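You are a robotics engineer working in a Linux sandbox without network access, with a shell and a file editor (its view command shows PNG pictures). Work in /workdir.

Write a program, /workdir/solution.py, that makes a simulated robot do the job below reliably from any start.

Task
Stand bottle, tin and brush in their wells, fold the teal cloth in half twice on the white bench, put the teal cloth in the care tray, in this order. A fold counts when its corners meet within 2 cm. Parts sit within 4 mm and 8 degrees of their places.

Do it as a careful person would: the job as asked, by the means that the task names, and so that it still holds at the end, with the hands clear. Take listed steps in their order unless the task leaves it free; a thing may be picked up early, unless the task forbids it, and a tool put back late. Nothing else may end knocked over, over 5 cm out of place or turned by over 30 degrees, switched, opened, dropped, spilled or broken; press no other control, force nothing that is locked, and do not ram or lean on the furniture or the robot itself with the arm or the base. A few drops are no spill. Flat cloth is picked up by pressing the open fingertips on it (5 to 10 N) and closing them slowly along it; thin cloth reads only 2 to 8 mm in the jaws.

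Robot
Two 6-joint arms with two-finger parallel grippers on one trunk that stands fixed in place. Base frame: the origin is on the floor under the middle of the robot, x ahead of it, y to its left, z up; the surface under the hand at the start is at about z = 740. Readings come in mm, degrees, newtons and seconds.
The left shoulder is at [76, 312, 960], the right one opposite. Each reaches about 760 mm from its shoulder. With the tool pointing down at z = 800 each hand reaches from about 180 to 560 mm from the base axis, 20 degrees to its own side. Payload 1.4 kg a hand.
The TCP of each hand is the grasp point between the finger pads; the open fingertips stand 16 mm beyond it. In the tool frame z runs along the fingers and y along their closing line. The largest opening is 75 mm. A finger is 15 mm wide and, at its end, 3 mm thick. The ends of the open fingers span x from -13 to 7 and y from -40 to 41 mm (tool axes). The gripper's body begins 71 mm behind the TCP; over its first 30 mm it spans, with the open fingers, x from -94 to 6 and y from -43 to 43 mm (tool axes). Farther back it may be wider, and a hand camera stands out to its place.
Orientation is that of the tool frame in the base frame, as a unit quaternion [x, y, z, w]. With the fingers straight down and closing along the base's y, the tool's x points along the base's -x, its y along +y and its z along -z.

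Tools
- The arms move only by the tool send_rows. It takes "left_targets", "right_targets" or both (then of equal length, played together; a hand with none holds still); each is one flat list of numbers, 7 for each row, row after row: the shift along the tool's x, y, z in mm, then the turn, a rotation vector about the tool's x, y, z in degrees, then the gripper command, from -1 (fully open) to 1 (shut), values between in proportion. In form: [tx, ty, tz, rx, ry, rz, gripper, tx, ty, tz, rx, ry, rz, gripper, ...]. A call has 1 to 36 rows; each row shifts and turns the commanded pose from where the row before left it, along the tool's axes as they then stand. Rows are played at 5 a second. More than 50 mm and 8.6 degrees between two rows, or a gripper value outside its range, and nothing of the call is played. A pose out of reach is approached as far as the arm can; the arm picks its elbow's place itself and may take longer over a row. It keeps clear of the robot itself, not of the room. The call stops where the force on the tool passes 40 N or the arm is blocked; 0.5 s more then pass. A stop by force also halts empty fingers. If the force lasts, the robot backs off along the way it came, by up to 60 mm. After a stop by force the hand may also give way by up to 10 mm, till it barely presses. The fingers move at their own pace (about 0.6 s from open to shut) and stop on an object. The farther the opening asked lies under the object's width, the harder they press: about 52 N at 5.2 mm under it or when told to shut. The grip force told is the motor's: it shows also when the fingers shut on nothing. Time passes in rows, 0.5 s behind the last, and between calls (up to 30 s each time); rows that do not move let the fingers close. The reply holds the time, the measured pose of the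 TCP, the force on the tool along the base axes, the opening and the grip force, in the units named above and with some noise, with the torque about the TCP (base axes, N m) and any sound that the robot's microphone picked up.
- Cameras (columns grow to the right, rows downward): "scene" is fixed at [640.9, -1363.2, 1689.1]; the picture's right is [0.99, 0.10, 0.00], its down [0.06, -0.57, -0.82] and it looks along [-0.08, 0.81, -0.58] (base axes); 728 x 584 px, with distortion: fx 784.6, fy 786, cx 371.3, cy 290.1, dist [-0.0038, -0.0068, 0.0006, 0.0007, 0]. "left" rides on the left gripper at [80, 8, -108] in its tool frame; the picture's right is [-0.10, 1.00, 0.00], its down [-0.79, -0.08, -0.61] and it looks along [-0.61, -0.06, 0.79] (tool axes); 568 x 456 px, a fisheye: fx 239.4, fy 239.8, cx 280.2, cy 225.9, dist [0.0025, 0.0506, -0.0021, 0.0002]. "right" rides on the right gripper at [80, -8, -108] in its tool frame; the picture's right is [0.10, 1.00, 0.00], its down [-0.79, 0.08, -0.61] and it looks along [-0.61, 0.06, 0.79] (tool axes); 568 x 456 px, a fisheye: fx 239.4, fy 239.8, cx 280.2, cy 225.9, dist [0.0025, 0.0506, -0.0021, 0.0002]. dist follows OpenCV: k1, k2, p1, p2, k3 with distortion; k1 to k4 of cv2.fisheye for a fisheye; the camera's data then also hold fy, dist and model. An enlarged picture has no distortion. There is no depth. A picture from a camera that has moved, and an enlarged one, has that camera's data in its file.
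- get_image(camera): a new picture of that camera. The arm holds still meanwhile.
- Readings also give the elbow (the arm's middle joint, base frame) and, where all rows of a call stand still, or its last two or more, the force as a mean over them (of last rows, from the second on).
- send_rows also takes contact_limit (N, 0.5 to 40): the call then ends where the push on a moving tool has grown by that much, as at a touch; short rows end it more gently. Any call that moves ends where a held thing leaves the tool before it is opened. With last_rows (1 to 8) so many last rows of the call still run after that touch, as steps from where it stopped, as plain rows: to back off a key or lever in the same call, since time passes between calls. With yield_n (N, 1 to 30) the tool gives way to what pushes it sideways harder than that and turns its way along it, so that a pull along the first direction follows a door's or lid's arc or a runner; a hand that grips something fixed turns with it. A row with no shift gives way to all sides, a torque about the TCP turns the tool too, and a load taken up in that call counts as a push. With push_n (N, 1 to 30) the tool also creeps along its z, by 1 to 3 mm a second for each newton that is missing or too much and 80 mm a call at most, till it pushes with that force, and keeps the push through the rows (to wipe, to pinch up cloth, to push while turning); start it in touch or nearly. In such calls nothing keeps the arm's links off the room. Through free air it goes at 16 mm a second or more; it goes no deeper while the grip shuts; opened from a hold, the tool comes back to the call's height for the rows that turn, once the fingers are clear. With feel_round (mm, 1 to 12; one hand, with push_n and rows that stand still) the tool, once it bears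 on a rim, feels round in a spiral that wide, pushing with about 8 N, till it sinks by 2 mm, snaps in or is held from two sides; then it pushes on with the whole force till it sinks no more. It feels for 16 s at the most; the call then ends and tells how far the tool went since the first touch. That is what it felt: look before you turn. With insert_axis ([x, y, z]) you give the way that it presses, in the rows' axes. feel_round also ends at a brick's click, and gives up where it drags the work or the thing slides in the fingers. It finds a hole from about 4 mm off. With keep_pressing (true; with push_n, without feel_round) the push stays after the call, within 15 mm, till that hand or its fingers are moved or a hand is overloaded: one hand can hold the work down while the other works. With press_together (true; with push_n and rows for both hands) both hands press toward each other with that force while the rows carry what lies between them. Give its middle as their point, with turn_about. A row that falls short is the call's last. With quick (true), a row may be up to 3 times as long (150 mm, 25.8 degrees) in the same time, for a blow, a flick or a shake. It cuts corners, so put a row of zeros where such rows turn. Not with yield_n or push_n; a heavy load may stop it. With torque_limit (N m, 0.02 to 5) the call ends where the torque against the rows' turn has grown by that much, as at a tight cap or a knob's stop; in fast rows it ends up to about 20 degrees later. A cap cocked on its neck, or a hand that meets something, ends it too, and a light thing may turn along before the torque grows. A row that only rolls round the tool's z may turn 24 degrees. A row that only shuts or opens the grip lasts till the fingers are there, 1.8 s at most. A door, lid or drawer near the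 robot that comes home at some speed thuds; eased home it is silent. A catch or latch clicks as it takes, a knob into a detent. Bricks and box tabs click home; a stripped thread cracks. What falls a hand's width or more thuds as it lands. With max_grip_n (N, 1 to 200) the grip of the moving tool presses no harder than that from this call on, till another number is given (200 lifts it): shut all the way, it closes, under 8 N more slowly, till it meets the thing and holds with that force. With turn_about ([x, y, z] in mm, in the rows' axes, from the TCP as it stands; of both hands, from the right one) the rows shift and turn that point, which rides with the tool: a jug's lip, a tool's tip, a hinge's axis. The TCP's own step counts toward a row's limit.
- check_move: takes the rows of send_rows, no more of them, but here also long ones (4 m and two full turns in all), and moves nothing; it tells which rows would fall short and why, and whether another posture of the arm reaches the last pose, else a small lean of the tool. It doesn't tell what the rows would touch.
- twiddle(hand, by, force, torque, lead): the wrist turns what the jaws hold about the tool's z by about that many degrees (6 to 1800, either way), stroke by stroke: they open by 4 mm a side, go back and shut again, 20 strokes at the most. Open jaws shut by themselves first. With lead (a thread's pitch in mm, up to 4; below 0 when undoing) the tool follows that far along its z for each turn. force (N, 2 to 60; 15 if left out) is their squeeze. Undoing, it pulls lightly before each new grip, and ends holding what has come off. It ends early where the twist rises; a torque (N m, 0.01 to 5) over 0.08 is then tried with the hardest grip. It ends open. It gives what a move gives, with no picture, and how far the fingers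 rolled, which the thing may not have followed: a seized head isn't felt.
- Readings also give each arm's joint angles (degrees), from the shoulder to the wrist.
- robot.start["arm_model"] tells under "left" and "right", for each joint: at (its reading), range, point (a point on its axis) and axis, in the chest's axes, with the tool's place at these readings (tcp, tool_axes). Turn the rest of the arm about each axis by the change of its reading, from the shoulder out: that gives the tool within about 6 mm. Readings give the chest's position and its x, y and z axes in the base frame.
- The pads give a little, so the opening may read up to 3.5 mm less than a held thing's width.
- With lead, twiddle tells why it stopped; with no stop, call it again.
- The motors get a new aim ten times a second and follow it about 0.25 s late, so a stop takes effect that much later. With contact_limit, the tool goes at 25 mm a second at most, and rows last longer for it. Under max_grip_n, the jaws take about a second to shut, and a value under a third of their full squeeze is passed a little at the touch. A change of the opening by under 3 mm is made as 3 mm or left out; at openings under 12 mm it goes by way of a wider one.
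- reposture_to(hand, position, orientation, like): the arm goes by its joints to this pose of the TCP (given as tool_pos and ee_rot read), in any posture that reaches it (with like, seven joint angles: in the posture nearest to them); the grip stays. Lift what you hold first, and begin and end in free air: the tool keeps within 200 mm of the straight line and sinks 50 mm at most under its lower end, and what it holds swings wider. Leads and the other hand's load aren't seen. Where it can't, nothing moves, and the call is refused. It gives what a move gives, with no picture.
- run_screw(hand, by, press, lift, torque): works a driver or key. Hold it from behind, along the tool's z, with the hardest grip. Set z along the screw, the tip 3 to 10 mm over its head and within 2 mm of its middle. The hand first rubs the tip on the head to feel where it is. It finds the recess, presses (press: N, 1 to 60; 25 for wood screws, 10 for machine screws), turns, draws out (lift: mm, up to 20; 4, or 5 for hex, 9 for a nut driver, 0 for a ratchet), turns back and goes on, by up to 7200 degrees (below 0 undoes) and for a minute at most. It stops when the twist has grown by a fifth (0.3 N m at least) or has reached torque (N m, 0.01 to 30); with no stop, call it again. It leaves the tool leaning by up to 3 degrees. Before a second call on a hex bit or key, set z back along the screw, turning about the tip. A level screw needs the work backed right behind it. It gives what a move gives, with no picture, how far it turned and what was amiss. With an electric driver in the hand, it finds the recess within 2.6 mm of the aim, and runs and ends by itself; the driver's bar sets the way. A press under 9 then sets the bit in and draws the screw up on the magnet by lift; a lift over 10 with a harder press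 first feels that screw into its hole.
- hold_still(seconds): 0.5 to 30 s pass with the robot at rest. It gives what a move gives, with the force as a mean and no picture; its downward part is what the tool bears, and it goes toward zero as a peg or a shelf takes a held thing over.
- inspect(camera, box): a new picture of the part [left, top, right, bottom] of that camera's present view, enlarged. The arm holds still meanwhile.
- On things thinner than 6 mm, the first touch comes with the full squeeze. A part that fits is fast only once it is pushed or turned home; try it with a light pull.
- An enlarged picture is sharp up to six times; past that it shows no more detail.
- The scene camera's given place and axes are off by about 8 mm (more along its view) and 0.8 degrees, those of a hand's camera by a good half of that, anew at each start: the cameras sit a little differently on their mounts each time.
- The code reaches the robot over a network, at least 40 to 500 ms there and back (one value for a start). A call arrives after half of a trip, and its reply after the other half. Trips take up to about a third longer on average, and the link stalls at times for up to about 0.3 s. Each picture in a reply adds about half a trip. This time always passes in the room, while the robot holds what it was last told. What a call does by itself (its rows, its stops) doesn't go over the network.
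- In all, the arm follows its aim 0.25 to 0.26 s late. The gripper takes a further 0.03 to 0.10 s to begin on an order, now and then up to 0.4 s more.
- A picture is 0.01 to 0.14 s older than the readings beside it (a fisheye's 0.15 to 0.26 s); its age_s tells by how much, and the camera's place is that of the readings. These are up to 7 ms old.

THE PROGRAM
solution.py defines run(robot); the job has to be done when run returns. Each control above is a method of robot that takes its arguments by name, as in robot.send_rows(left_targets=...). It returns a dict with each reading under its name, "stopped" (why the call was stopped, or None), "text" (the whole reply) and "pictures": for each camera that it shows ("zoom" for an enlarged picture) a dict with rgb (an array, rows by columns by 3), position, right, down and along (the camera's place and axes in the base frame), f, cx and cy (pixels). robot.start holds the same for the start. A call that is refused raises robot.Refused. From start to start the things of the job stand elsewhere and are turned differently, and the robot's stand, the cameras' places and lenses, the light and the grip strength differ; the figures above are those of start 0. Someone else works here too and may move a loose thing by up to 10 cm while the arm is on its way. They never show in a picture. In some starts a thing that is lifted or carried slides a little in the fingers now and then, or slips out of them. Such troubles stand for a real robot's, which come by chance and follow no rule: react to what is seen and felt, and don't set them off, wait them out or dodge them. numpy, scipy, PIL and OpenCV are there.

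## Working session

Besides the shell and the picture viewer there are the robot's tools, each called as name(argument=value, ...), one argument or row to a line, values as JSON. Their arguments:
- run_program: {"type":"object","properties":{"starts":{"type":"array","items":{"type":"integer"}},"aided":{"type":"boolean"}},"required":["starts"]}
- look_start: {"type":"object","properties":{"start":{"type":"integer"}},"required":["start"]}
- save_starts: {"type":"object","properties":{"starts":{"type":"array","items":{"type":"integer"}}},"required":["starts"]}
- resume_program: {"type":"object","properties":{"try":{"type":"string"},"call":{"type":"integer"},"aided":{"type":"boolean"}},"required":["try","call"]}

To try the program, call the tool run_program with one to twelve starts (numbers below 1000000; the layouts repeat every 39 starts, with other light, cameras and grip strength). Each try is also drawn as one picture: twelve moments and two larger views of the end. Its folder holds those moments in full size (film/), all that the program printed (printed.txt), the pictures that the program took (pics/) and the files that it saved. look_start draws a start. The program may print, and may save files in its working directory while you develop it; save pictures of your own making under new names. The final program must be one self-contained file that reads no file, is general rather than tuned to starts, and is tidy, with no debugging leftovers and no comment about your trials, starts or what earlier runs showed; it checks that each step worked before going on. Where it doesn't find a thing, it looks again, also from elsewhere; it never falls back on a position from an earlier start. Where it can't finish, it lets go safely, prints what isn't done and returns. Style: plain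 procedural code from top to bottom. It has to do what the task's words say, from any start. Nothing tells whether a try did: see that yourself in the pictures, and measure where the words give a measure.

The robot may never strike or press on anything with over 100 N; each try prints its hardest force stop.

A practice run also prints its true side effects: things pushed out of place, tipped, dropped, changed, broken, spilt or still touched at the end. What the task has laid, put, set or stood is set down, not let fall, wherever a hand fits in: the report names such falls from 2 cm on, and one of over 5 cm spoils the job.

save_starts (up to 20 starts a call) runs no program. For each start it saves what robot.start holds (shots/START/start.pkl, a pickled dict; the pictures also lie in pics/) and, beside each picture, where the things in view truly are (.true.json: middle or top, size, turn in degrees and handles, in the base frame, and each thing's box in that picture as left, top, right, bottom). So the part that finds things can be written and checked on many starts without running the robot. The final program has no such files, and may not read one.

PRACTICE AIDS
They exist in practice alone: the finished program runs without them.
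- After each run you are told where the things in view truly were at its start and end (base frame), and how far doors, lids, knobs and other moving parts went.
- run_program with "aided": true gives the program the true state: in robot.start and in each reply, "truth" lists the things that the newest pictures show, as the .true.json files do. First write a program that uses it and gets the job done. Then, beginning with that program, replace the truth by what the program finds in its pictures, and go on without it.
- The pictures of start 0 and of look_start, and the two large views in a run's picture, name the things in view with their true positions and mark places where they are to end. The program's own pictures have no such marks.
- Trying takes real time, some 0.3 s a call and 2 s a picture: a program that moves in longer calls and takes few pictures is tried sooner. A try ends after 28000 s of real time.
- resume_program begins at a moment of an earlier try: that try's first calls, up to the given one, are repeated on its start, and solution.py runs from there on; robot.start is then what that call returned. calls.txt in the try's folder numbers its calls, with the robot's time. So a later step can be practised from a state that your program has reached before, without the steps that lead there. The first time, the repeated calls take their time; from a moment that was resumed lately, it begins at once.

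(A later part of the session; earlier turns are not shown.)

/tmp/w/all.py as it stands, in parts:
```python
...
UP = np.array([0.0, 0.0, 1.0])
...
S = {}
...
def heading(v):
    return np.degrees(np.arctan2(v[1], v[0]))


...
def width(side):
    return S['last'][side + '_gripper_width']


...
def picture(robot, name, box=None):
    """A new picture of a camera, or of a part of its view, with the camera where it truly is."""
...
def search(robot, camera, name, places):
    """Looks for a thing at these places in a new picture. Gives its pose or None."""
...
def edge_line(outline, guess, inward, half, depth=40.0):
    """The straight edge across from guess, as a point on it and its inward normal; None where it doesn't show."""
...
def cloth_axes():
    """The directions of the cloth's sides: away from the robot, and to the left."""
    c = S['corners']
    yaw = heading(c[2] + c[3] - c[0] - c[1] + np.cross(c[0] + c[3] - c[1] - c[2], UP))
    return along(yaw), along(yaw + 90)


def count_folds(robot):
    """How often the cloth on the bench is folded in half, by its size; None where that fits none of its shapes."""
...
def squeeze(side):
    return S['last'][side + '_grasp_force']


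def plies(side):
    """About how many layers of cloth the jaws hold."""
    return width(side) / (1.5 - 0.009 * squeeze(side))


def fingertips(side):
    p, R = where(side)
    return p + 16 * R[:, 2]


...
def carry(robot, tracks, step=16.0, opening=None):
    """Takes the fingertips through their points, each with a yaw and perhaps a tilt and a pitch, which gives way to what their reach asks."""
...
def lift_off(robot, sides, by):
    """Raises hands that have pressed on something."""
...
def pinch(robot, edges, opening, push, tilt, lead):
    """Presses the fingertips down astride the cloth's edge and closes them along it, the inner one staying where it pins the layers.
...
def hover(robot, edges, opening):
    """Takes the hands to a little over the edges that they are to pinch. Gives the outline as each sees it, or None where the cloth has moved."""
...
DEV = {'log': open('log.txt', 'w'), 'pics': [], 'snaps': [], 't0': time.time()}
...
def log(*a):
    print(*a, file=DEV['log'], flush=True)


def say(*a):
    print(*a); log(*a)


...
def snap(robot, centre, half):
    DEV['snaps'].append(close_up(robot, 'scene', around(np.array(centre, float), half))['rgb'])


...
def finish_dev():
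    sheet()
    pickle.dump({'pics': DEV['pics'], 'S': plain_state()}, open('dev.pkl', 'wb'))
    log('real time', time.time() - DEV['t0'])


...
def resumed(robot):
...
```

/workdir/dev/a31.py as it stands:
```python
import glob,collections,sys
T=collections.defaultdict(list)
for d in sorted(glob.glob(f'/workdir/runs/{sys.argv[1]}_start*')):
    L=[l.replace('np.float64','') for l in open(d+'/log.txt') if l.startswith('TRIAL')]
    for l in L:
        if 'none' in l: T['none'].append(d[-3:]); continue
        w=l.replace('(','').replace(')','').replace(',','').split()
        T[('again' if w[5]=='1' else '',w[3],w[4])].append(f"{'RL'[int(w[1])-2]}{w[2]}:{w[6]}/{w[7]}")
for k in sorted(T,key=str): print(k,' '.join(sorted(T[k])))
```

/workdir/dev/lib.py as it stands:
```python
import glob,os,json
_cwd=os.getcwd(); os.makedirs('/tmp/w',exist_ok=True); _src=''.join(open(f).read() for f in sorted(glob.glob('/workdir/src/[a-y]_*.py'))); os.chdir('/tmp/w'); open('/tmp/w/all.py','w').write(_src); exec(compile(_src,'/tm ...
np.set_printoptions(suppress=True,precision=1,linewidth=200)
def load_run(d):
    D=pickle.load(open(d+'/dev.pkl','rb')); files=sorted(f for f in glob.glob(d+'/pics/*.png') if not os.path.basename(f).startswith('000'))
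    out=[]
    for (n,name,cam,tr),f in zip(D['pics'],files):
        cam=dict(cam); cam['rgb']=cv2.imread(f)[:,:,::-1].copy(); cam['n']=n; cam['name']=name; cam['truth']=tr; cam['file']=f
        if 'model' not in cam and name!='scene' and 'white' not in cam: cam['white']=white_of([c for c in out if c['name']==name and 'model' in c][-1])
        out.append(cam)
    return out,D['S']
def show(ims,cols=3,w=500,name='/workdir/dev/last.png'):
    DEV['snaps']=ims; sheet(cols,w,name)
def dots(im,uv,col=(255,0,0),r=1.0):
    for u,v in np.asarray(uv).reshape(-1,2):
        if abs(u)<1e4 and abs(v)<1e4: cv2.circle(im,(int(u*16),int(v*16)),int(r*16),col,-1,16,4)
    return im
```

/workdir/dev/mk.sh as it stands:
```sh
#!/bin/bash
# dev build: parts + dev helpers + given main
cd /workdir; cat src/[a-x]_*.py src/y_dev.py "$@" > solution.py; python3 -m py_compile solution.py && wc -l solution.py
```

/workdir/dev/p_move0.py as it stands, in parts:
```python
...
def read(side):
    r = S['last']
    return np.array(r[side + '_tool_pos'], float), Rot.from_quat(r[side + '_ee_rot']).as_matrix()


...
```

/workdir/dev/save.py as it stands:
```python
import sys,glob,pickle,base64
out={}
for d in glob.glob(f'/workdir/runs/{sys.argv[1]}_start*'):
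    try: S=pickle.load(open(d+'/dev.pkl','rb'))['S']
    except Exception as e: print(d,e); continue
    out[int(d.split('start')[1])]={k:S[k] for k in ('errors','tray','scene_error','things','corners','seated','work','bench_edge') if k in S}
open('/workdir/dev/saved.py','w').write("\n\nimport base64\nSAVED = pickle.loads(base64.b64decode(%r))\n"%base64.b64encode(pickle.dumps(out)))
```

View /workdir/runs/038_start26/sheet.png

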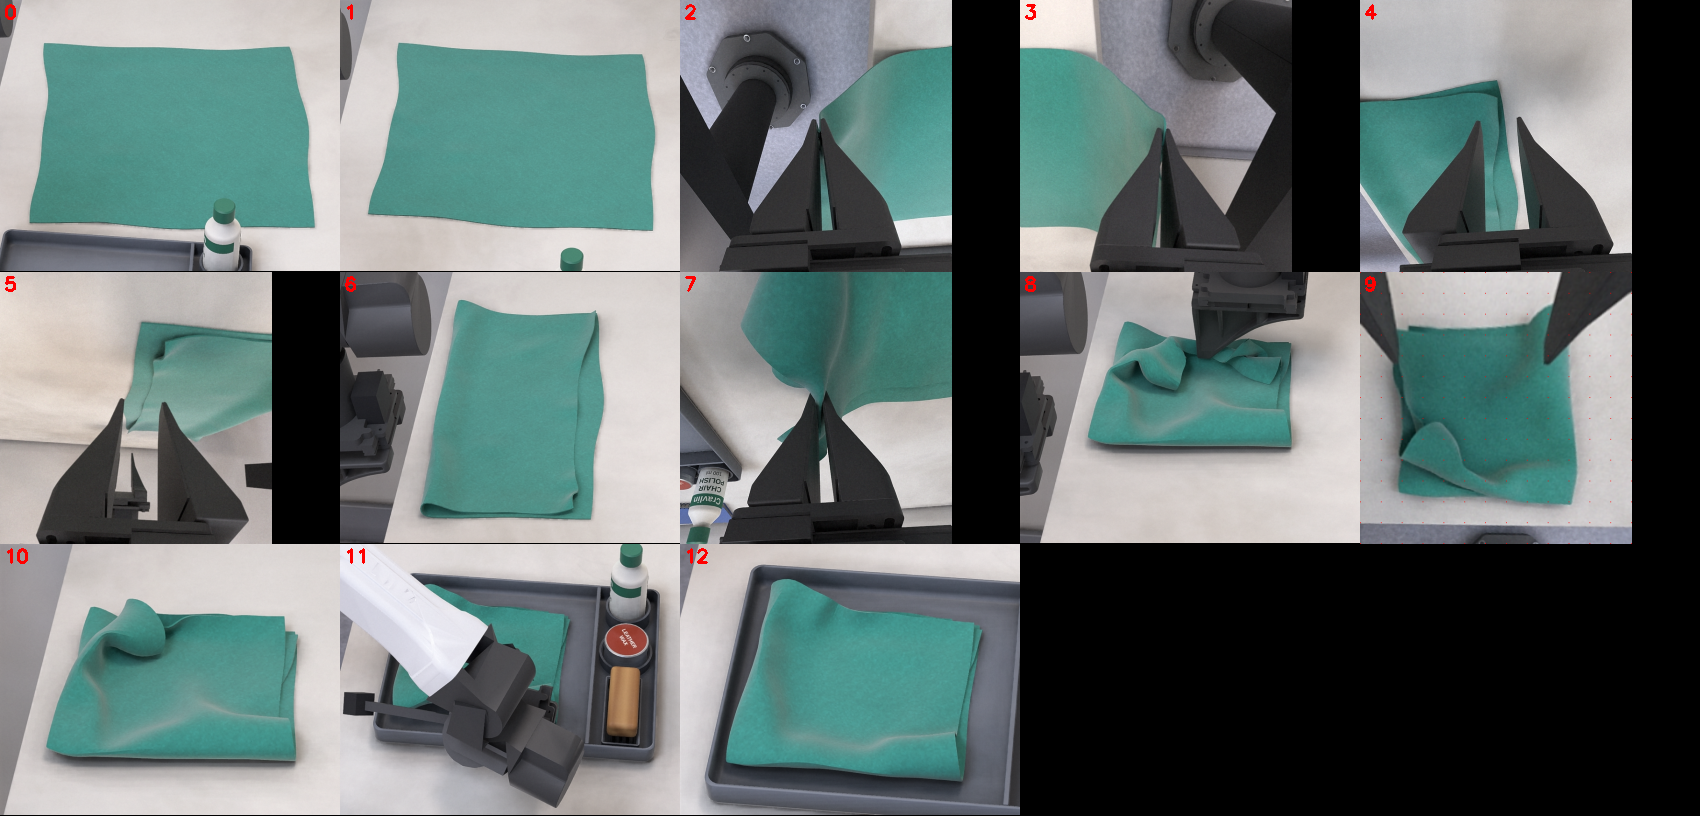

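```bash
cd /workdir; for r in 031 032 033 034 035 037 038; do echo == $r; python3 dev/a23.py $r | tr -d '\n' | sed 's/start/\nstart/g' | sed -E 's/INTRAY.*//; s/P\([^ ]*//g; s/ +/ /g' | cut -c1-170; echo; done
```

```text
== 031

start9 F1 c0-c3[9,-6,14] c1-c2[-10,13,18] F2 [[18,-7],[23,-3],[90,-168]] max 191 p 0 - END [[18,-7],[23,-3],[90,-168]] max 191 
start48 F1 c0-c3[6,-5,15] c1-c2[-3,12,18] F2 [[14,-2],[23,7],[16,-1]] max 24 p 4 - !right hand out of reach, approached as far as the arm can: row 2 (row 2: the a END [[1
start87 F1 c0-c3[5,-4,16] c1-c2[-1,10,14] F2 [[12,-1],[14,3],[13,-3]] max 17 p 0 0 !right hand out of reach, approached as far as the arm can: row 2 (row 2: the a END [[1
start22 F1 c0-c3[7,-6,14] c1-c2[-7,13,18] F2 [[13,-3],[10,2],[12,-5]] max 22 p 4 - END [[11,-1],[13,0],[15,-34]] max 43 
start61 F1 c0-c3[8,-5,14] c1-c2[-4,8,15] F2 [[14,-4],[10,8],[10,1]] max 16 p 0 0 END [[13,0],[8,0],[17,-12]] max 21 
start100 F1 c0-c3[7,-2,9] c1-c2[-3,9,13] F2 [[9,2],[12,9],[13,2]] max 15 p 0 0 END [[7,-3],[16,-8],[19,-18]] max 27 
start31 F1 c0-c3[3,-3,16] c1-c2[-3,8,15] F2 [[11,-1],[20,0],[19,-9]] max 24 p 0 0 END [[9,0],[17,-7],[34,-33]] max 47 
start70 F1 c0-c3[5,-1,12] c1-c2[-1,8,12] F2 [[9,1],[12,8],[12,0]] max 17 p 0 0 !right hand out of reach, approached as far as the arm can: row 2 (row 2: the a END [[8,0],
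start109 F1 c0-c3[12,-6,11] c1-c2[-7,10,18] F2 [[14,-4],[20,0],[19,-8]] max 23 p 0 0 !right hand out of reach, approached as far as the arm can: row 1 (row 1: the a !righ
start35 F1 c0-c3[12,-8,14] c1-c2[2,13,17] F2 [[16,-3],[19,9],[11,6]] max 21 p 12 END [[15,0],[16,-10],[8,-15]] max 21 
start74 
start113 

== 032

start31 F2 [[11,-1],[20,0],[19,-9]] max 24

== 033

start9 PAR 0 0 F1 c0-c3[-11,-1,12] c1-c2[-13,9,16] F2 [[-6,0],[-24,7],[-13,-6]] max 35 p 0 - END [[-5,1],[-12,4],[-8,-2]] max 16 
start48 PAR 1 0 F1 c0-c3[-14,-2,12] c1-c2[-15,11,16] F2 [[-9,1],[-25,20],[-30,-11]] max 39 p 0 - END [[-9,0],[-24,15],[-14,-27]] max 45 
start87 PAR 2 0 F1 c0-c3[-10,-1,8] c1-c2[-12,8,14] F2 [[-7,-1],[-25,1],[-16,-5]] max 37 p 0 - END [[-8,0],[-16,2],[-13,0]] max 16 
start22 PAR 0 1 F1 c0-c3[-4,-2,10] c1-c2[-10,8,14] F2 [[-2,-1],[-12,8],[-6,-1]] max 19 p 5 - END [[-1,-1],[-8,1],[-5,-6]] max 16 
start61 PAR 1 1 F1 c0-c3[-14,1,10] c1-c2[-13,12,15] F2 [[-11,5],[-27,18],[-51,-18]] max 63 p 5 - END [[-11,5],[-24,8],[-38,-17]] max 51 
start100 PAR 2 1 F1 c0-c3[-11,0,8] c1-c2[-11,10,11] F2 [[-8,1],[-20,8],[-8,2]] max 22 p 5 - END [[-8,-1],[-16,2],[-7,-4]] max 16 
start31 PAR 0 0 F1 c0-c3[-6,-3,12] c1-c2[-11,8,14] F2 [[-3,0],[-25,2],[-4,0]] max 36 p 0 - END [[-2,0],[-7,2],[-3,-2]] max 12 
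start70 PAR 1 0 F1 c0-c3[-11,-2,13] c1-c2[-11,8,15] F2 [[-6,0],[-25,2],[-9,-12]] max 38 p 0 - END [[-6,0],[-11,1],[-7,-3]] max 15 
start109 PAR 2 0 F1 c0-c3[-11,-2,12] c1-c2[-14,9,14] F2 [[-7,-1],[-18,11],[-11,10]] max 21 p 0 - END [[-8,0],[-18,3],[-11,0]] max 18 
start35 PAR 0 1 F1 c0-c3[-13,-2,13] c1-c2[-8,4,12] F2 [[-8,0],[-23,17],[-17,11]] max 30 p 15 !right hand out of reach, approached as far as the arm can: row 19 (row 19: t
start74 PAR 1 1 F1 c0-c3[-11,-1,12] c1-c2[-11,9,13] F2 [[-9,0],[-51,-1],[-25,17]] max 51 p 10 END [[-6,-2],[-24,16],[-15,18]] max 29 
start113 PAR 2 1 F1 c0-c3[-9,0,8] c1-c2[-11,10,14] F2 [[7,-20],[-33,-26],[85,-178]] max 197 p 30 !right hand out of reach, approached as far as the arm can: row 16 (row 1

== 034

start9 PAR 0 35 F1 c0-c3[-4,-4,15] c1-c2[-10,6,15]
start48 PAR 1 31 F1 c0-c3[-1,-3,14] c1-c2[-7,11,16]
start87 PAR 2 31 F1 c0-c3[3,-4,12] c1-c2[-7,9,17]
start22 PAR 0 35 F1 c0-c3[1,-4,10] c1-c2[-11,7,14]
start61 PAR 1 31 F1 c0-c3[3,-2,11] c1-c2[-8,7,15]
start100 PAR 2 31 F1 c0-c3[4,-3,10] c1-c2[-10,9,16]
start31 PAR 0 35 F1 c0-c3[-2,-2,14] c1-c2[-11,6,16]
start70 PAR 1 31 F1 c0-c3[0,-4,14] c1-c2[-6,7,14]
start109 PAR 2 31 F1 c0-c3[0,-2,14] c1-c2[-5,10,17]
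start35 PAR 0 35 F1 c0-c3[-3,-6,14] c1-c2[-12,6,16]
start74 PAR 1 31 F1 c0-c3[-2,-3,16] c1-c2[-7,7,15]
start113 PAR 2 31 F1 c0-c3[-3,-3,15] c1-c2[-5,7,14]

== 035

start1 F1 c0-c3[3,-3,13] c1-c2[-6,5,15] F2 [[8,0],[14,1],[15,-3]] max 17
start5 F1 c0-c3[5,-1,11] c1-c2[-6,7,15] F2 [[9,1],[7,6],[8,-2]] max 15 p 20 END [[9,0],[13,1],[10,-5]] max 14 
start6 F1 c0-c3[-4,-1,17] c1-c2[-5,8,16] F2 [[6,1],[5,1],[4,-4]] max 9 p 5 - END [[6,1],[6,0],[4,-5]] max 9 
start7 ! in row 2 (left hand): the force on the tool passed its limi F1 c0-c3[2,-3,15] c1-c2[-6,5,14] F2 [[8,0],[10,8],[12,-2]] max 14
start16 F1 c0-c3[6,-5,13] c1-c2[-6,6,16] F2 [[10,-3],[-1,6],[1,-1]] max 17 p 0 0 END [[10,0],[3,1],[1,-4]] max 13 
start18 F1 c0-c3[3,-3,14] c1-c2[-4,5,14] F2 [[8,0],[6,5],[9,-3]] max 18 p 5 - END [[8,0],[9,1],[9,-5]] max 14 
start24 F1 c0-c3[-4,-1,17] c1-c2[-4,10,16] F1 c0-c3[-4,1,17] c1-c2[4,6,12] F1 c0-c3[-3,1,16] c1-c2[0,5,15] F1 c0-c3[-3,1,16] c1-c2[0,5,15] F1 c0-c3[-3,1,16] c1-c2[0,5,15]
start26 F1 c0-c3[1,-4,15] c1-c2[0,14,2] F2 [[6,-1],[2,3],[-3,6]] max 16
start29 F1 c0-c3[4,-4,14] c1-c2[-6,4,16] F2 [[9,-1],[1,12],[2,4]] max 16
start32 !left hand out of reach, approached as far as the arm can: row 11 (row 11: join !left hand out of reach, approached as far as the arm can: row 11 (row 11: join !l
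start36 F1 c0-c3[4,-2,14] c1-c2[-4,4,15] F2 [[9,-1],[-1,9],[2,-1]] max 18 p 20 END [[9,-1],[5,3],[4,-4]] max 15 
start38 F1 c0-c3[4,-3,13] c1-c2[-5,6,14] F2 [[9,-1],[5,10],[11,-2]] max 20

== 037

start9 F1 c0-c3[5,-4,11] c1-c2[-7,4,14] F1 c0-c3[7,-3,6] c1-c2[-17,6,7] F1 c0-c3[16,-8,1] c1-c2[-27,2,9]
start48 F1 c0-c3[2,-4,11] c1-c2[-7,10,16] F1 c0-c3[9,0,4] c1-c2[-6,6,14] F1 c0-c3[9,-4,1] c1-c2[-2,-2,8]
start87 F1 c0-c3[0,-2,14] c1-c2[-6,11,16] F1 c0-c3[3,1,13] c1-c2[-5,4,10] F1 c0-c3[4,-8,7] c1-c2[0,3,5]
start22 F1 c0-c3[4,-3,10] c1-c2[-6,8,16] F1 c0-c3[-6,2,3] c1-c2[-7,3,15] F1 c0-c3[11,-5,6] c1-c2[1,0,2]
start61 F1 c0-c3[-1,-4,13] c1-c2[-9,7,16] F1 c0-c3[8,-1,0] c1-c2[-3,3,11] F1 c0-c3[15,-18,7] c1-c2[-5,0,5]
start100 F1 c0-c3[3,-2,10] c1-c2[-9,9,16] F1 c0-c3[7,-6,9] c1-c2[-4,14,14] F1 c0-c3[11,-5,7] c1-c2[-12,19,2]
start31 F1 c0-c3[1,-2,12] c1-c2[-7,8,14] F1 c0-c3[16,-10,3] c1-c2[-14,11,16] F1 c0-c3[12,-5,4] c1-c2[-20,4,27]
start70 F1 c0-c3[1,-3,14] c1-c2[-8,6,17] F1 c0-c3[4,0,12] c1-c2[-6,4,16] F1 c0-c3[8,0,2] c1-c2[0,2,6]
start109 F1 c0-c3[-5,-3,16] c1-c2[-6,10,16] F1 c0-c3[5,0,11] c1-c2[-8,3,11] F1 c0-c3[3,-4,2] c1-c2[-3,0,9]
start35 F1 c0-c3[3,-5,13] c1-c2[-6,6,16] F1 c0-c3[-4,3,5] c1-c2[-3,4,13] F1 c0-c3[6,-3,2] c1-c2[-5,3,4]
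start74 F1 c0-c3[1,-4,14] c1-c2[-6,5,15] F1 c0-c3[3,0,5] c1-c2[-3,7,12] F1 c0-c3[21,-16,0] c1-c2[0,0,4]
start113 F1 c0-c3[3,-3,12] c1-c2[-8,8,16] F1 c0-c3[7,0,6] c1-c2[-4,5,13] F1 c0-c3[12,4,13] c1-c2[-10,22,2]

== 038

start1 F1 c0-c3[1,-4,14] c1-c2[-8,6,14] F2 [[9,-1],[10,10],[10,3]] max 14 p 0 0 END [[8,-1],[10,1],[11,-4]] max 14 
start7 F1 c0-c3[2,-4,15] c1-c2[-7,5,14] F2 [[9,-2],[8,12],[4,10]] max 17 p 5 - END [[9,-2],[8,12],[4,10]] max 17 
start11 F1 c0-c3[-3,-4,17] c1-c2[-10,4,17] F2 [[7,-3],[-5,14],[-2,8]] max 21 p 10 END [[9,-2],[3,3],[5,0]] max 9 
start12
start14 F1 c0-c3[3,-3,14] c1-c2[-6,4,15] F2 [[8,-2],[4,8],[6,2]] max 16 p 10 END [[8,-1],[6,0],[6,-5]] max 15 
start15 F1 c0-c3[4,-4,14] c1-c2[-7,2,14] F2 [[11,-3],[1,16],[5,5]] max 21 p 0 0 END [[12,-3],[6,11],[9,2]] max 15 
start17 ! in row 10 (right hand): the held thing left the tool; the c
start19 F1 c0-c3[-1,-6,16] c1-c2[-10,4,16] F2 [[7,-4],[2,6],[5,-1]] max 15 p 0 0 END [[6,-2],[4,1],[6,-6]] max 14 
start24 F1 c0-c3[-1,-3,14] c1-c2[-6,7,14] F2 [[6,0],[3,12],[6,0]] max 20 p 0 0 !right hand out of reach, approached as far as the arm can: row 19 (row 19: the END [[6,0],
start26 F1 c0-c3[0,-10,12] c1-c2[-19,8,6] F2 [[4,-10],[-25,1],[-8,-1]] max 31 p 10 END [[3,-8],[-22,-3],[-4,-7]] max 26 
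start32 F1 c0-c3[2,0,14] c1-c2[-2,12,16] F1 c0-c3[2,0,13] c1-c2[4,4,11] F1 c0-c3[1,1,14] c1-c2[4,1,10] F1 c0-c3[1,1,15] c1-c2[-4,1,12]
start38 F1 c0-c3[0,-4,16] c1-c2[-10,4,16] F2 [[8,-3],[2,8],[5,1]] max 15 p 5 - END [[8,-1],[6,2],[8,-3]] max 13 
```

```bash
cd /workdir; sed -n '/^release/,$p' runs/038_start32/log.txt | grep -E "^(PINCH|pressed|edge|again|measured|hover)|push_n': 10|TRUE" | cut -c1-170 | sed 's/np.float64//g; s/array//g; s/  */ /g' | head -48
```

```text
measured 0 [[307, 339], [309, -16], [478, -15], [471, 333]] [356.1 169.6 349.4 164.9]
 TRUE [[475, 328, 755], [476, -4, 757], [478, -16, 741], [473, 328, 741]] top 760.0 open 0.52 d03 14 d12 20 d01 332 d23 344 d02 344 d13 332
hover left 200 [6.8 8.7]
edge [ 0. -4.9 0. ]
 #295 t338.8 l n7 p[395.5 -2.7 758.2] d[-0.3 -1.2 1.7] dR[-0.8 -0.5 0.3] F[ 2.7 -1.6 9.1] w46.0 g0.2 {'push_n': 10} 
pressed [(([-0. , -0.5, 0.7]), ([ 0.2, -0.6, -0.4]))]
 #296 t342.1 l n11 p[397.3 15.2 758.2] d[ 0.9 -14.5 -0.7] dR[-3.2 -0.5 -0.1] F[ 0.6 -3. 12.6] w3.5 g6.2 {'push_n': 10} 
PINCH [(3.5, 6.2, 2.4)] [(35.5)]
again 9.529782374173072
 #309 t355.6 l n7 p[396.1 -3.5 758. ] d[3.8 2.4 2.5] dR[-0.1 -1.4 -0.2] F[-3.7 2.4 7.7] w46.0 g0.1 {'push_n': 10} 
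pressed [(([ 0.5, -1.1, 0.5]), ([ 0.4, -0.7, 0.1]))]
 #310 t358.9 l n11 p[399.1 13.9 758.5] d[ 2.2 -15. -0.4] dR[-3.2 -0.9 -0. ] F[ 0.5 -2.5 12.9] w3.5 g10.8 {'push_n': 10} 
PINCH [(3.5, 10.8, 2.5)] [(34.3)]
again 11.42022235958452
 #322 t371.8 l n7 p[395.7 -1.9 758.6] d[4.6 2.9 3.3] dR[-0.1 -1.1 -0.3] F[-0.2 0. 6.6] w45.8 g0.5 {'push_n': 10} 
pressed [(([0.2, 0.1, 1.1]), ([ 0.3, -0.4, 0.2]))]
 #323 t375.1 l n11 p[398.9 14.3 758.6] d[ 2.3 -16.2 -1.1] dR[-3.4 -1.1 0.3] F[ 1.4 -2.2 12.6] w3.5 g12.1 {'push_n': 10} 
PINCH [(3.5, 12.1, 2.5)] [(34.3)]
again 11.282791123566643
measured 0 [[306, 335], [320, -20], [468, -12], [472, 331]] [356.2 148.4 344. 165.5]
 TRUE [[475, 325, 754], [470, -9, 752], [466, -13, 741], [473, 325, 741]] top 760.0 open 0.5 d03 13 d12 12 d01 334 d23 338 d02 338 d13 334
hover left 193 [ 3.5 11.8]
edge [-0. 2. 0.]
 #346 t400.1 l n7 p[386.3 6.9 757.8] d[ 0.8 -0.1 -0.2] dR[-0.5 -0.4 0. ] F[ 0.6 -0.6 7.2] w45.8 g0.2 {'push_n': 10} 
pressed [(([0.6, 0. , 0.3]), ([ 0.4, -0.3, 0.3]))]
 #347 t403.4 l n11 p[387.7 21.9 758. ] d[ 1. -17.4 -0.8] dR[-3.5 -0.9 0.2] F[ 1. -3.5 13.1] w3.9 g16.3 {'push_n': 10} 
PINCH [(3.9, 16.3, 2.9)] [(32.9)]
again 10.717489700842863
 #360 t416.6 l n7 p[385.1 6.6 757.9] d[3.8 1.9 4.4] dR[ 0.2 -1. -0.5] F[ 2.3 -1.4 6.8] w45.8 g0.1 {'push_n': 10} 
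pressed [(([-0.6, -0.1, 0.4]), ([ 0.1, -0.2, -0.1]))]
 #361 t419.4 l n11 p[385.8 23.3 758.1] d[ 0.3 -15.8 -0.6] dR[-3.8 -0.3 0.3] F[ 4.4 -5.7 14.2] w4.1 g15.6 {'push_n': 10} 
PINCH [(4.1, 15.6, 3.0)] [(34.6)]
again 18.15889262262255
 #374 t432.8 l n7 p[385.5 5.4 758.6] d[4.7 3.1 3.7] dR[ 0.1 -1.3 -0.2] F[ 3.7 -1.2 8.8] w46.0 g0.1 {'push_n': 10} 
pressed [(([-0.1, -1.7, 1.1]), ([ 0.5, -0.5, -0. ]))]
 #375 t435.6 l n11 p[386.8 20.3 758.5] d[ 0.9 -17.6 -0.9] dR[-3.9 -0.4 0.4] F[ 2. -3.4 12.7] w3.7 g12.6 {'push_n': 10} 
PINCH [(3.7, 12.6, 2.7)] [(31.0)]
again 27.738199385277976
measured 0 [[310, 342], [301, 15], [454, -7], [475, 333]] [326.5 154.5 341.3 165.5]
 TRUE [[477, 328, 755], [451, -6, 751], [447, -7, 741], [476, 327, 741]] top 761.0 open 0.48 d03 14 d12 11 d01 335 d23 335 d02 337 d13 334
hover left 181 [ 7.4 13.1]
edge [ 1.2 19.1 0. ]
 #398 t460.7 l n7 p[375.2 35.4 757.7] d[-0.3 -0.7 -1.1] dR[-0.4 -0.2 0.1] F[ 5.9 -5.4 6.3] w45.8 g0.0 {'push_n': 10} 
pressed [(([1.5, 0.1, 0.2]), ([ 0.3, -0.2, -0. ]))]
 #399 t463.5 l n11 p[377.1 51. 757.7] d[ -1. -16.9 -0.6] dR[-3.3 -0. 0.3] F[ 1. -3.5 11.4] w3.7 g19.2 {'push_n': 10} 
PINCH [(3.7, 19.2, 2.8)] [(34.0)]
again 10.714767316199719
 #412 t476.8 l n7 p[375.1 34. 757.2] d[4.8 3.9 1. ] dR[ 0.4 -1.1 0.1] F[ 1.3 -0.6 7.8] w46.0 g0.1 {'push_n': 10} 
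```

```bash
cd /workdir; python3 dev/a31.py 037 | cut -c1-220 | head -30; grep -h "learn left" runs/038_start32/log.txt | tail -1 | cut -c1-400;  grep -h "learn left" runs/035_start24/log.txt | tail -1| cut -c1-400
```

```text
('', '-1.5', '1.5') L40:2.1/33 L40:2.5/32 L84:2.7/33 L84:2.8/36 R40:1.9/29 R40:2.0/28 R84:1.8/30 R84:2.2/28
('', '0', '1.5') L40:10.8/34 L40:3.8/35 L84:2.3/35 L84:3.6/35 R40:2.6/30 R40:3.1/28 R84:10.2/31 R84:4.9/31
('', '0', '10') L40:3.9/37 L40:7.4/42 L84:2.8/39 L84:3.6/38 R40:4.4/29 R40:4.5/31 R84:4.4/31 R84:5.0/31
('', '1', '1.5') L40:2.7/35 L40:3.4/36 L84:2.8/39 L84:2.9/37 R40:4.8/31 R40:8.8/32 R84:11.1/31 R84:8.4/32
('', '1.5', '10') L40:11.4/39 L40:5.1/39 L84:3.2/40 L84:7.3/41 R40:4.3/31 R40:4.4/33 R84:4.5/32 R84:4.6/33
('', '2.5', '14') L40:2.8/43 L40:3.0/45 L84:3.1/44 L84:3.1/47 R40:3.8/30 R40:4.4/30 R84:4.6/31 R84:4.9/33
('again', '-1.5', '1.5') L40:2.1/33 L40:2.8/32 L84:2.2/34 L84:2.4/34 R40:1.9/30 R40:2.1/27 R84:2.0/29 R84:8.2/28
('again', '0', '1.5') L40:3.2/35 L84:3.0/35 L84:3.2/34 R40:2.9/29 R40:3.0/23 R84:11.1/31
('again', '0', '10') L84:2.5/37 L84:2.9/39
('again', '1', '1.5') L40:3.4/36 L40:4.0/35 L84:3.2/37 L84:7.8/38 R40:4.3/31 R84:3.0/24 R84:8.2/31
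('again', '1.5', '10') L40:4.1/42
('again', '2.5', '14') L40:3.0/42 L40:7.8/41
none 109 t48 t87
  learn left before [0.9 2.8 0.6] [-0.4  0.   0.2] after [0.6 2.5 0.4] [-0.2  0.   0.1] tips 10 [-25.9  -4.6  -2.8   0.3  -0.7  -0.5  -5.9  -0.1  -0.6   0.3   2.8  -3.7  -2.2  -0.1   0.2   0.3]
  learn left before [1. 2. 1.] [-0.2  0.1  0.1] after [0.7 2.  0.8] [-0.1  0.1  0. ] tips 7 [15.4 -2.3 -1.4  0.4 -0.   0.1  2.7  1.5  4.7  0.1  0.7 -0.6  0.7 -0.2 -0.3  0.2]
```

```bash
cd /workdir; for r in 031 033 035 038; do echo == $r; python3 dev/a23.py $r | tr -d '\n' | sed 's/start/\nstart/g' | sed -E 's/ p [0-9].*//; s/^(start[0-9]+).*F1 c0-c3[^ ]* c1-c2/\1 /' | cut -c1-150; echo; done; ls runs/038_start32/pics | wc -l
```

```text
== 031

start9 [-10,13,18] P(11.1,53.6,10.9) F2 [[18,-7],[23,-3],[90,-168]] max 191
start48 [-3,12,18] P(6.1,17.3,4.5) F2 [[14,-2],[23,7],[16,-1]] max 24
start87 [-1,10,14] P(6.6,28.7,5.3) F2 [[12,-1],[14,3],[13,-3]] max 17
start22 [-7,13,18] P(3.7,60.4,3.9) F2 [[13,-3],[10,2],[12,-5]] max 22
start61 [-4,8,15] P(4.5,59.9,4.7) F2 [[14,-4],[10,8],[10,1]] max 16
start100 [-3,9,13] P(5.9,28.2,4.7) F2 [[9,2],[12,9],[13,2]] max 15
start31 [-3,8,15] P(4.7,54.3,4.6) F2 [[11,-1],[20,0],[19,-9]] max 24
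start70 [-1,8,12] P(6.2,25.7,4.9) F2 [[9,1],[12,8],[12,0]] max 17
start109 [-7,10,18] P(4.8,54.0,4.7) F2 [[14,-4],[20,0],[19,-8]] max 23
start35 [2,13,17] P(3.9,52.9,3.8) F2 [[16,-3],[19,9],[11,6]] max 21
start74 P(2.7,9.3,1.9),(2.7,8.1,1.9) INTRAY [-103.9  156.8] [174.3 503.7] 0
start113 P(2.8,11.5,2.0),(2.9,7.0,2.0) INTRAY [-122.   164.3] [166.3 508.4] 2

== 033

start9 [-13,9,16] P(4.1,54.3,4.1) F2 [[-6,0],[-24,7],[-13,-6]] max 35
start48 [-15,11,16] P(3.4,13.9,2.5) F2 [[-9,1],[-25,20],[-30,-11]] max 39
start87 [-12,8,14] P(4.2,54.0,4.1) F2 [[-7,-1],[-25,1],[-16,-5]] max 37
start22 [-10,8,14] P(3.7,60.4,3.9) F2 [[-2,-1],[-12,8],[-6,-1]] max 19
start61 [-13,12,15] P(3.4,18.8,2.6) F2 [[-11,5],[-27,18],[-51,-18]] max 63
start100 [-11,10,11] P(7.8,39.6,6.8) F2 [[-8,1],[-20,8],[-8,2]] max 22
start31 [-11,8,14] P(4.7,54.0,4.6) F2 [[-3,0],[-25,2],[-4,0]] max 36
start70 [-11,8,15] P(4.4,53.4,4.3) F2 [[-6,0],[-25,2],[-9,-12]] max 38
start109 [-14,9,14] P(4.3,54.2,4.2) F2 [[-7,-1],[-18,11],[-11,10]] max 21
start35 [-8,4,12] P(4.2,52.9,4.1) F2 [[-8,0],[-23,17],[-17,11]] max 30
start74 [-11,9,13] P(3.9,53.0,3.8) F2 [[-9,0],[-51,-1],[-25,17]] max 51
start113 [-11,10,14] P(10.4,51.9,10.1) F2 [[7,-20],[-33,-26],[85,-178]] max 197

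== 035

start1 [-6,5,15] P(6.2,24.3,4.8) F2 [[8,0],[14,1],[15,-3]] max 17
start5 [-6,7,15] P(6.4,26.5,5.1) F2 [[9,1],[7,6],[8,-2]] max 15
start6 [-5,8,16] P(6.0,29.2,4.8) F2 [[6,1],[5,1],[4,-4]] max 9
start7 [-6,5,14] P(4.5,59.7,4.7) F2 [[8,0],[10,8],[12,-2]] max 14
start16 [-6,6,16] P(4.7,57.3,4.8) F2 [[10,-3],[-1,6],[1,-1]] max 17
start18 [-4,5,14] P(6.1,28.6,4.9) F2 [[8,0],[6,5],[9,-3]] max 18
start24 [0,5,15]
start26 [0,14,2] P(4.7,57.9,4.8) F2 [[6,-1],[2,3],[-3,6]] max 16
start29 [-6,4,16] P(6.0,27.3,4.8) F2 [[9,-1],[1,12],[2,4]] max 16
start32 !left hand out of reach, approached as far as the arm can: row 11 (row 11: join !left hand out of reach, approached as far as the arm can: row
start36 [-4,4,15] P(5.8,35.5,4.9) F2 [[9,-1],[-1,9],[2,-1]] max 18
start38 [-5,6,14] P(6.3,26.7,5.0) F2 [[9,-1],[5,10],[11,-2]] max 20

== 038

start1 [-8,6,14] P(5.5,33.2,4.6) F2 [[9,-1],[10,10],[10,3]] max 14
start7 [-7,5,14] P(4.5,59.8,4.7) F2 [[9,-2],[8,12],[4,10]] max 17
start11 [-10,4,17] P(6.1,25.5,4.8) F2 [[7,-3],[-5,14],[-2,8]] max 21
start12
start14 [-6,4,15] P(4.8,51.7,4.6) F2 [[8,-2],[4,8],[6,2]] max 16
start15 [-7,2,14] P(4.3,58.6,4.4) F2 [[11,-3],[1,16],[5,5]] max 21
start17 ! in row 10 (right hand): the held thing left the tool; the c
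start19 [-10,4,16] P(4.5,59.7,4.7) F2 [[7,-4],[2,6],[5,-1]] max 15
start24 [-6,7,14] P(5.0,50.3,4.8) F2 [[6,0],[3,12],[6,0]] max 20
start26 [-19,8,6] P(4.7,57.3,4.8) F2 [[4,-10],[-25,1],[-8,-1]] max 31
start32 [-4,1,12]
start38 [-10,4,16] P(4.6,54.9,4.6) F2 [[8,-3],[2,8],[5,1]] max 15

246
```

```bash
cd /workdir; cat > dev/a32.py <<'E'
exec(open('/workdir/dev/lib.py').read())
P,S0=load_run('runs/038_start32')
ims=[]
for c in P:
    if c['n']>=286 and c['n']<=380 and (c['name']=='left' or 'model' not in c):
        im=c['rgb']
        if c['name']=='left' and 'model' in c: im=cv2.resize(im[60:300,130:430],None,fx=2,fy=2,interpolation=cv2.INTER_CUBIC)
        ims.append(im); print(len(ims)-1,c['n'],c['name'])
show(ims[:12],4,420)
E
python3 dev/a32.py | tr '\n' ';'
```

```text
0 289 left;1 303 left;2 317 left;3 330 left;4 336 scene;5 340 left;6 354 left;7 368 left;
```

View /workdir/dev/last.png

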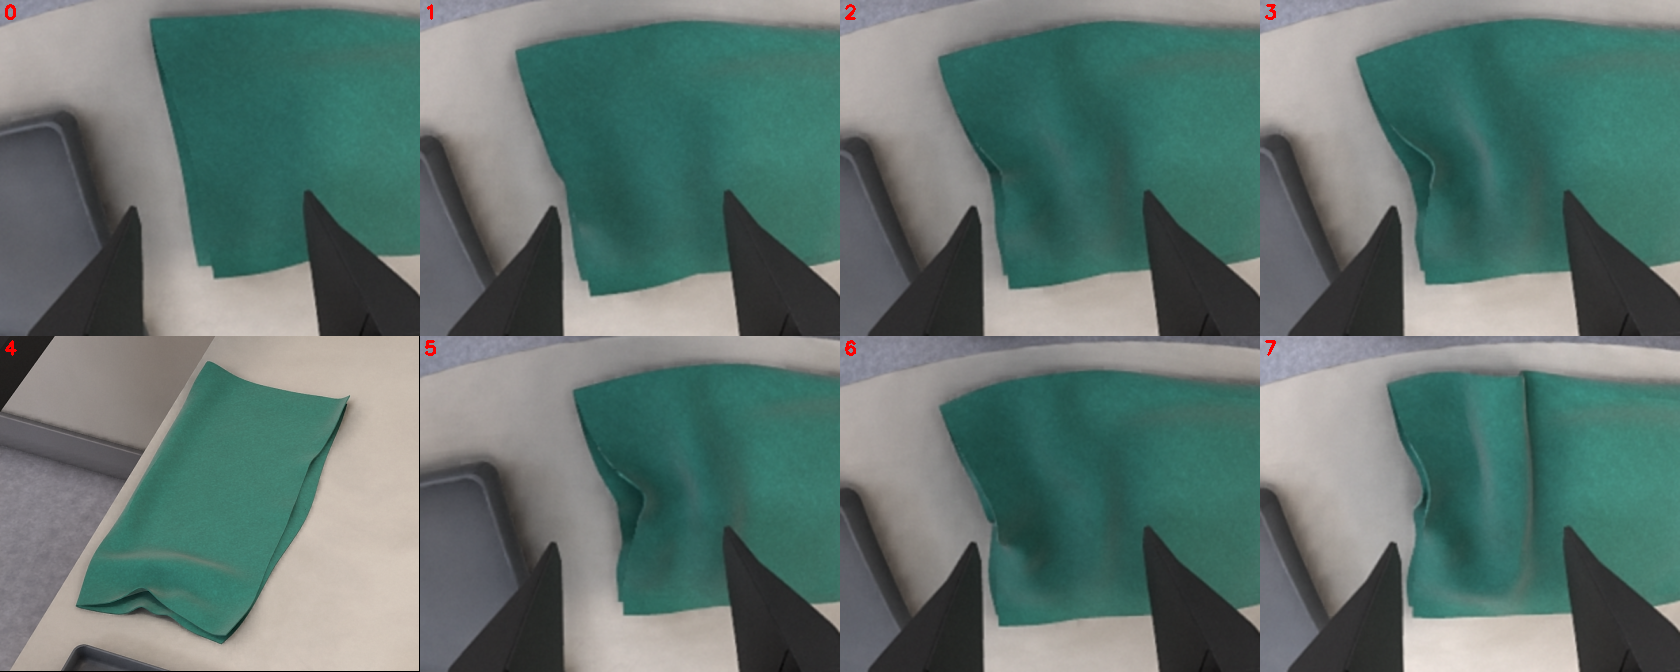

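```bash
cd /workdir; grep -n -B3 "^measured 0 \[\[307" runs/038_start32/log.txt | cut -c1-80; sed -n 280,290p runs/038_start32/calls.txt | cut -c1-100; python3 dev/save.py 038
cat > dev/m22.py <<'E'


def run(robot):
    try:
        n = resumed(robot)
        assert count_folds(robot) == 1
        DEV['snaps'] = []
        side = 'left'
        across, opening, push, tilt, lead, out = VAR
        ahead, left = cloth_axes()
        yaw = heading(ahead)
        point = S['corners'][2] - across * ahead
        outlines = hover(robot, {side: (point, left, yaw)}, opening)
        line = edge_line(outlines[side], point, left, 20.0)
        pinch(robot, {side: (line[0] - out * left, left, yaw)}, opening, push, tilt, lead)
        say('VAR', VAR, width(side), squeeze(side), round(plies(side), 1))
        snap(robot, line[0] + 20 * left, 45)
        DEV['snaps'].append(picture(robot, side, [234, 160, 334, 250])['rgb'])
        lift_off(robot, [side], 45)
        snap(robot, line[0] + 40 * left + 20 * UP, 80)
        carry(robot, {side: [(fingertips(side) + 45 * left + 25 * UP, yaw)]})
        snap(robot, line[0] + 60 * left + 20 * UP, 110)
        say('after', width(side), squeeze(side), round(plies(side), 1))
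    finally:
        finish_dev()
E
cat > dev/v.sh <<'E'
#!/bin/bash
cd /workdir; echo -e "\n\nVAR = $2" > dev/var.py; dev/mk.sh dev/saved.py dev/var.py dev/$1.py > /dev/null
E
chmod +x dev/v.sh; dev/v.sh m22 "(82,46,10,1.5,10,0)"
```

```text
403-  #283 t326.2 r n15 p[ 323.8 -302.  1002.5] d[ 3.8 -1.9  2.5] dR[0.9 0.3 0.2
404-  #284 picture scene 
405-  #285 picture scene zoom
406:measured 0 [[307, 339], [309, -16], [478, -15], [471, 333]] [356.1 169.6 349
280 322.3 s send_rows
281 322.4 s inspect
282 322.5 s inspect
283 326.2 s send_rows
284 326.2 s get_image
285 326.4 s inspect
286 327.7 s send_rows
287 331.3 s send_rows
288 332.1 s send_rows
289 332.2 s get_image
290 333.2 s send_rows
```

resume_program(
  try="038_start32",
  call=283,
  aided=true,
)

```text
start 32: the program ran to its end; ended at 348 s after 24 calls; force stops 0; side effects: ck cloth is still touched; picture: runs/039_start32/film.png
truly, at the start (base frame, mm): polish bottle middle [495.0, 374.0, 797.0], turned 24.0 degrees; wax tin middle [687.0, 378.0, 756.0], turned -178.0 degrees; upholstery brush middle [445.0, 485.0, 758.0], turned -170.0 degrees; teal cloth middle [541.0, 135.0, 741.0], its own corners [[365.0, 313.0, 741.0], [367.0, -31.0, 741.0], [708.0, -36.0, 741.0], [707.0, 308.0, 741.0]], 100% lying open; white bench top [645.0, 135.0, 740.0], turned -90.0 degrees; care tray top [461.0, -175.0, 744.0], turned -90.0 degrees; care tray middle [495.0, -175.0, 752.0], turned -90.0 degrees
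truly, at the end (base frame, mm): polish bottle middle [604.0, -94.0, 801.0], turned -47.0 degrees; wax tin middle [606.0, -151.0, 760.0], turned 159.0 degrees; upholstery brush middle [605.0, -233.0, 762.0], turned 89.0 degrees; teal cloth middle [395.0, 164.0, 753.0], its own corners [[474.0, 329.0, 754.0], [403.0, 74.0, 786.0], [469.0, -12.0, 741.0], [471.0, 329.0, 741.0]], 48% lying open; white bench top [645.0, 135.0, 740.0], turned -90.0 degrees; care tray top [461.0, -175.0, 744.0], turned -90.0 degrees; care tray middle [495.0, -175.0, 752.0], turned -90.0 degrees
VAR (82, 46, 10, 1.5, 10, 0) 9.0 41.5 8.0
after 8.7 42.0 7.8
```

View /workdir/runs/039_start32/sheet.png

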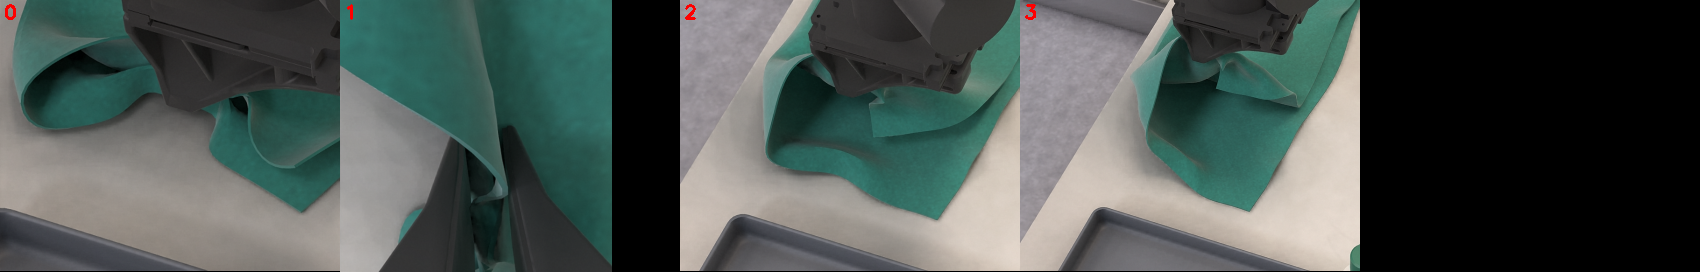

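```bash
cd /workdir; cat > dev/a33.py <<'E'
import glob,re,sys,numpy as np
rows=[]
for d in sorted(glob.glob('/workdir/runs/03[578]_start*')):
    L=open(d+'/log.txt').read().split('\n')
    for i,l in enumerate(L):
        if l.startswith('pressed') and "'push_n': 10" in L[i-1]:
            f=lambda s,k:np.array(re.search(' '+k+r'\[([^\]]*)\]',s).group(1).split(),float)
            a,b=L[i-1],L[i+1]
            j=next(k for k in range(i,i+8) if L[k].startswith('PINCH'))
            pl=re.findall(r'[-\d.]+',L[j].replace('np.float64',''))
            tr=L[j+1] if L[j+1].startswith('TRIAL') else ''
            if tr and tr.split(')')[1].split()[0]=='1': continue
            if not tr and rows and rows[-1][0]==d[-11:]: continue
            rows.append((d[-11:],tr[6:24],f(a,'p')[:2].round(),(f(b,'p')-f(a,'p')).round(1),f(b,'d')[1],f(a,'dR')[0],f(b,'dR')[0],f(b,'F')[1],f(b,'F')[2],pl[0],pl[1],pl[2]))
for r in sorted(rows,key=lambda r:r[1]):
    if r[1] and ', 10)' not in r[1] and '14)' not in r[1]: continue
    print(*r)
E
python3 dev/a33.py | sed 's/  */ /g'
```

```text
/035_start1 [400. -38.] [ 1.6 12.5 -1.4] -10.5 -0.8 -2.2 -3.4 13.0 6.2 24.3 4.8
035_start16 [399. -37.] [ 3.1 9. -0.3] -14.5 -0.3 -3.1 -2.5 12.8 4.7 57.3 4.8
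035_start18 [402. -35.] [ 1.2 10.3 -0.6] -12.8 -0.4 -2.3 -3.3 11.9 6.1 28.6 4.9
035_start24 [407. 2.] [ 2.2 12.5 0.4] -10.4 -0.9 -1.5 -3.2 11.3 3.5 15.5 2.6
035_start26 [408. -34.] [ 19.3 314.5 -3.5] 1.2 0.6 1.3 -0.5 11.5 3.1 10.7 2.2
035_start29 [409. -32.] [ 2.2 11.1 -0.3] -12.2 -0.2 -3.0 -6.1 12.2 6.0 27.3 4.8
035_start36 [402. -32.] [ 2.8 11.7 -0.6] -11.7 -0.7 -2.4 -3.3 12.0 5.8 35.5 4.9
035_start38 [403. -40.] [ 1.5 11.2 -0.7] -11.7 -1.0 -2.2 -1.1 12.5 6.3 26.7 5.0
/035_start5 [404. -38.] [ 1.6 9.4 -0.7] -13.4 -0.8 -1.8 -1.8 11.8 6.4 26.5 5.1
/035_start6 [395. -27.] [ 1.5 11. -0.1] -12.2 -0.8 -2.2 -1.7 12.8 6.0 29.2 4.8
/035_start7 [401. -41.] [ 0.8 9.1 -1.7] -13.5 -0.4 -2.4 5.6 12.9 4.5 59.7 4.7
/038_start1 [395. -35.] [ 2.1 15.7 -0.3] -15.6 -0.6 -3.1 3.8 13.0 5.5 33.2 4.6
038_start11 [401. -36.] [ 2.3 14.2 -0.8] -17.4 -0.5 -3.0 -2.5 11.8 6.1 25.5 4.8
038_start14 [399. -35.] [ 1.5 15.4 -0.6] -15.9 -0.4 -3.4 -2.7 13.0 4.8 51.7 4.6
038_start15 [400. -39.] [ 1.6 14.1 -1. ] -17.3 -1.0 -3.1 3.2 12.1 4.3 58.6 4.4
038_start19 [398. -38.] [ 2.4 13.2 -0.1] -18.5 -0.8 -3.1 -5.1 11.5 4.5 59.7 4.7
038_start24 [396. 5.] [ 1.4 14.8 0. ] -16.5 -0.7 -2.9 1.3 13.0 5.0 50.3 4.8
038_start26 [456. -29.] [ 4.2 12.8 -0.8] -18.3 -1.0 -2.8 -1.8 10.8 4.7 57.3 4.8
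038_start32 [396. -3.] [ 1.8 17.9 0. ] -14.5 -0.8 -3.2 -3.0 12.6 3.5 6.2 2.4
038_start38 [402. -37.] [ 1.8 12.6 -0.8] -18.7 -0.6 -3.3 -5.9 11.2 4.6 54.9 4.6
/038_start7 [404. -44.] [ 0.1 12. -1. ] -18.7 -0.5 -3.4 -5.3 13.2 4.5 59.8 4.7
037_start87 2 40 (0, 10) 0 4.4 [429. 13.] [ 1.5 11.5 -0.6] -19.8 -0.8 -3.4 -3.7 11.7 6.0 16.4 4.4
37_start109 2 40 (0, 10) 0 4.5 [435. -21.] [ 1.7 14.2 -0.3] -17.5 -1.2 -3.4 -7.5 10.8 4.6 53.8 4.5
037_start22 2 40 (1.5, 10) 0 4 [438. -28.] [ 0.9 13.5 -0.5] -18.0 -1.2 -3.6 -3.9 12.1 4.1 59.9 4.3
037_start35 2 40 (1.5, 10) 0 4 [436. -33.] [ 9.4 16.7 -0.5] -15.2 -0.9 -3.1 3.8 10.7 4.5 53.4 4.4
037_start74 2 40 (2.5, 14) 0 3 [440. -27.] [ 7.2 11.1 -0.3] -24.8 -0.3 -4.6 -2.8 12.5 3.9 53.0 3.8
037_start61 2 40 (2.5, 14) 0 4 [443. -22.] [ 7.3 13.6 -0.6] -21.8 -1.8 -3.9 -3.3 12.4 4.2 60.1 4.4
037_start35 2 84 (0, 10) 0 4.4 [399. -32.] [ 1. 13.9 -1.2] -18.0 -0.5 -3.7 -1.5 13.2 4.5 53.1 4.4
037_start22 2 84 (0, 10) 0 5.0 [393. -37.] [ 1.6 13.8 -1.2] -17.7 -0.7 -3.9 -2.9 13.2 4.8 59.8 5.0
037_start61 2 84 (1.5, 10) 0 4 [402. -37.] [ 1.6 14.9 -0.2] -16.7 -0.9 -3.5 -6.7 11.9 4.3 60.3 4.5
037_start74 2 84 (1.5, 10) 0 4 [397. -38.] [ 1.2 15.1 -0.3] -16.7 -0.8 -3.8 -2.7 12.5 4.7 53.2 4.6
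37_start100 2 84 (2.5, 14) 0 4 [394. -35.] [ 1.4 13.8 -1.2] -21.8 -0.8 -5.0 -3.1 12.4 4.4 59.7 4.6
37_start113 2 84 (2.5, 14) 0 4 [400. -36.] [ 1.5 16.9 0.1] -19.0 -1.4 -4.0 -5.2 12.6 6.2 25.6 4.9
37_start100 3 40 (0, 10) 0 3.9 [425. 262.] [ 1.4 -18.2 -0.2] 13.0 0.6 1.8 1.2 11.0 3.7 60.0 3.9
37_start113 3 40 (0, 10) 0 7.4 [424. 259.] [ 1.8 -22.4 0.1] 9.6 0.6 1.4 5.1 12.2 8.0 46.5 7.4
/037_start9 3 40 (1.5, 10) 0 1 [422. 282.] [ 0.7 -21. 0.2] 10.0 0.5 1.7 4.2 10.9 11.6 53.7 11.4
037_start31 3 40 (1.5, 10) 0 5 [426. 263.] [ 1.4 -20.2 0.4] 11.5 0.3 1.5 3.8 12.5 6.5 25.7 5.1
037_start48 3 40 (2.5, 14) 0 2 [431. 282.] [ 3.3 -25.3 0.4] 9.6 0.6 0.8 3.7 10.7 3.8 18.1 2.8
037_start70 3 40 (2.5, 14) 0 3 [424. 297.] [ 3.5 -26.5 1.1] 9.3 0.4 1.0 4.2 12.2 4.0 20.7 3.0
037_start31 3 84 (0, 10) 0 2.8 [383. 275.] [ 2.5 -20.5 0.2] 11.2 0.3 1.9 4.8 12.0 4.0 10.2 2.8
/037_start9 3 84 (0, 10) 0 3.6 [386. 287.] [ 2.6 -19.9 -0.2] 11.1 0.9 1.7 3.8 12.4 3.7 53.6 3.6
037_start48 3 84 (1.5, 10) 0 3 [384. 288.] [ 2.3 -21.2 0.6] 9.8 0.8 1.5 2.8 12.6 3.3 53.5 3.2
037_start70 3 84 (1.5, 10) 0 7 [382. 298.] [ 2.1 -22.7 0.8] 9.1 0.5 1.3 4.9 14.1 8.8 32.8 7.3
37_start109 3 84 (2.5, 14) 0 3 [384. 283.] [ 3.9 -27.4 1.3] 8.3 0.3 1.5 3.7 12.3 3.1 54.6 3.1
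037_start87 3 84 (2.5, 14) 0 3 [382. 301.] [ 3.2 -24.4 0.2] 10.4 0.3 1.7 4.7 14.3 4.2 16.1 3.1
```

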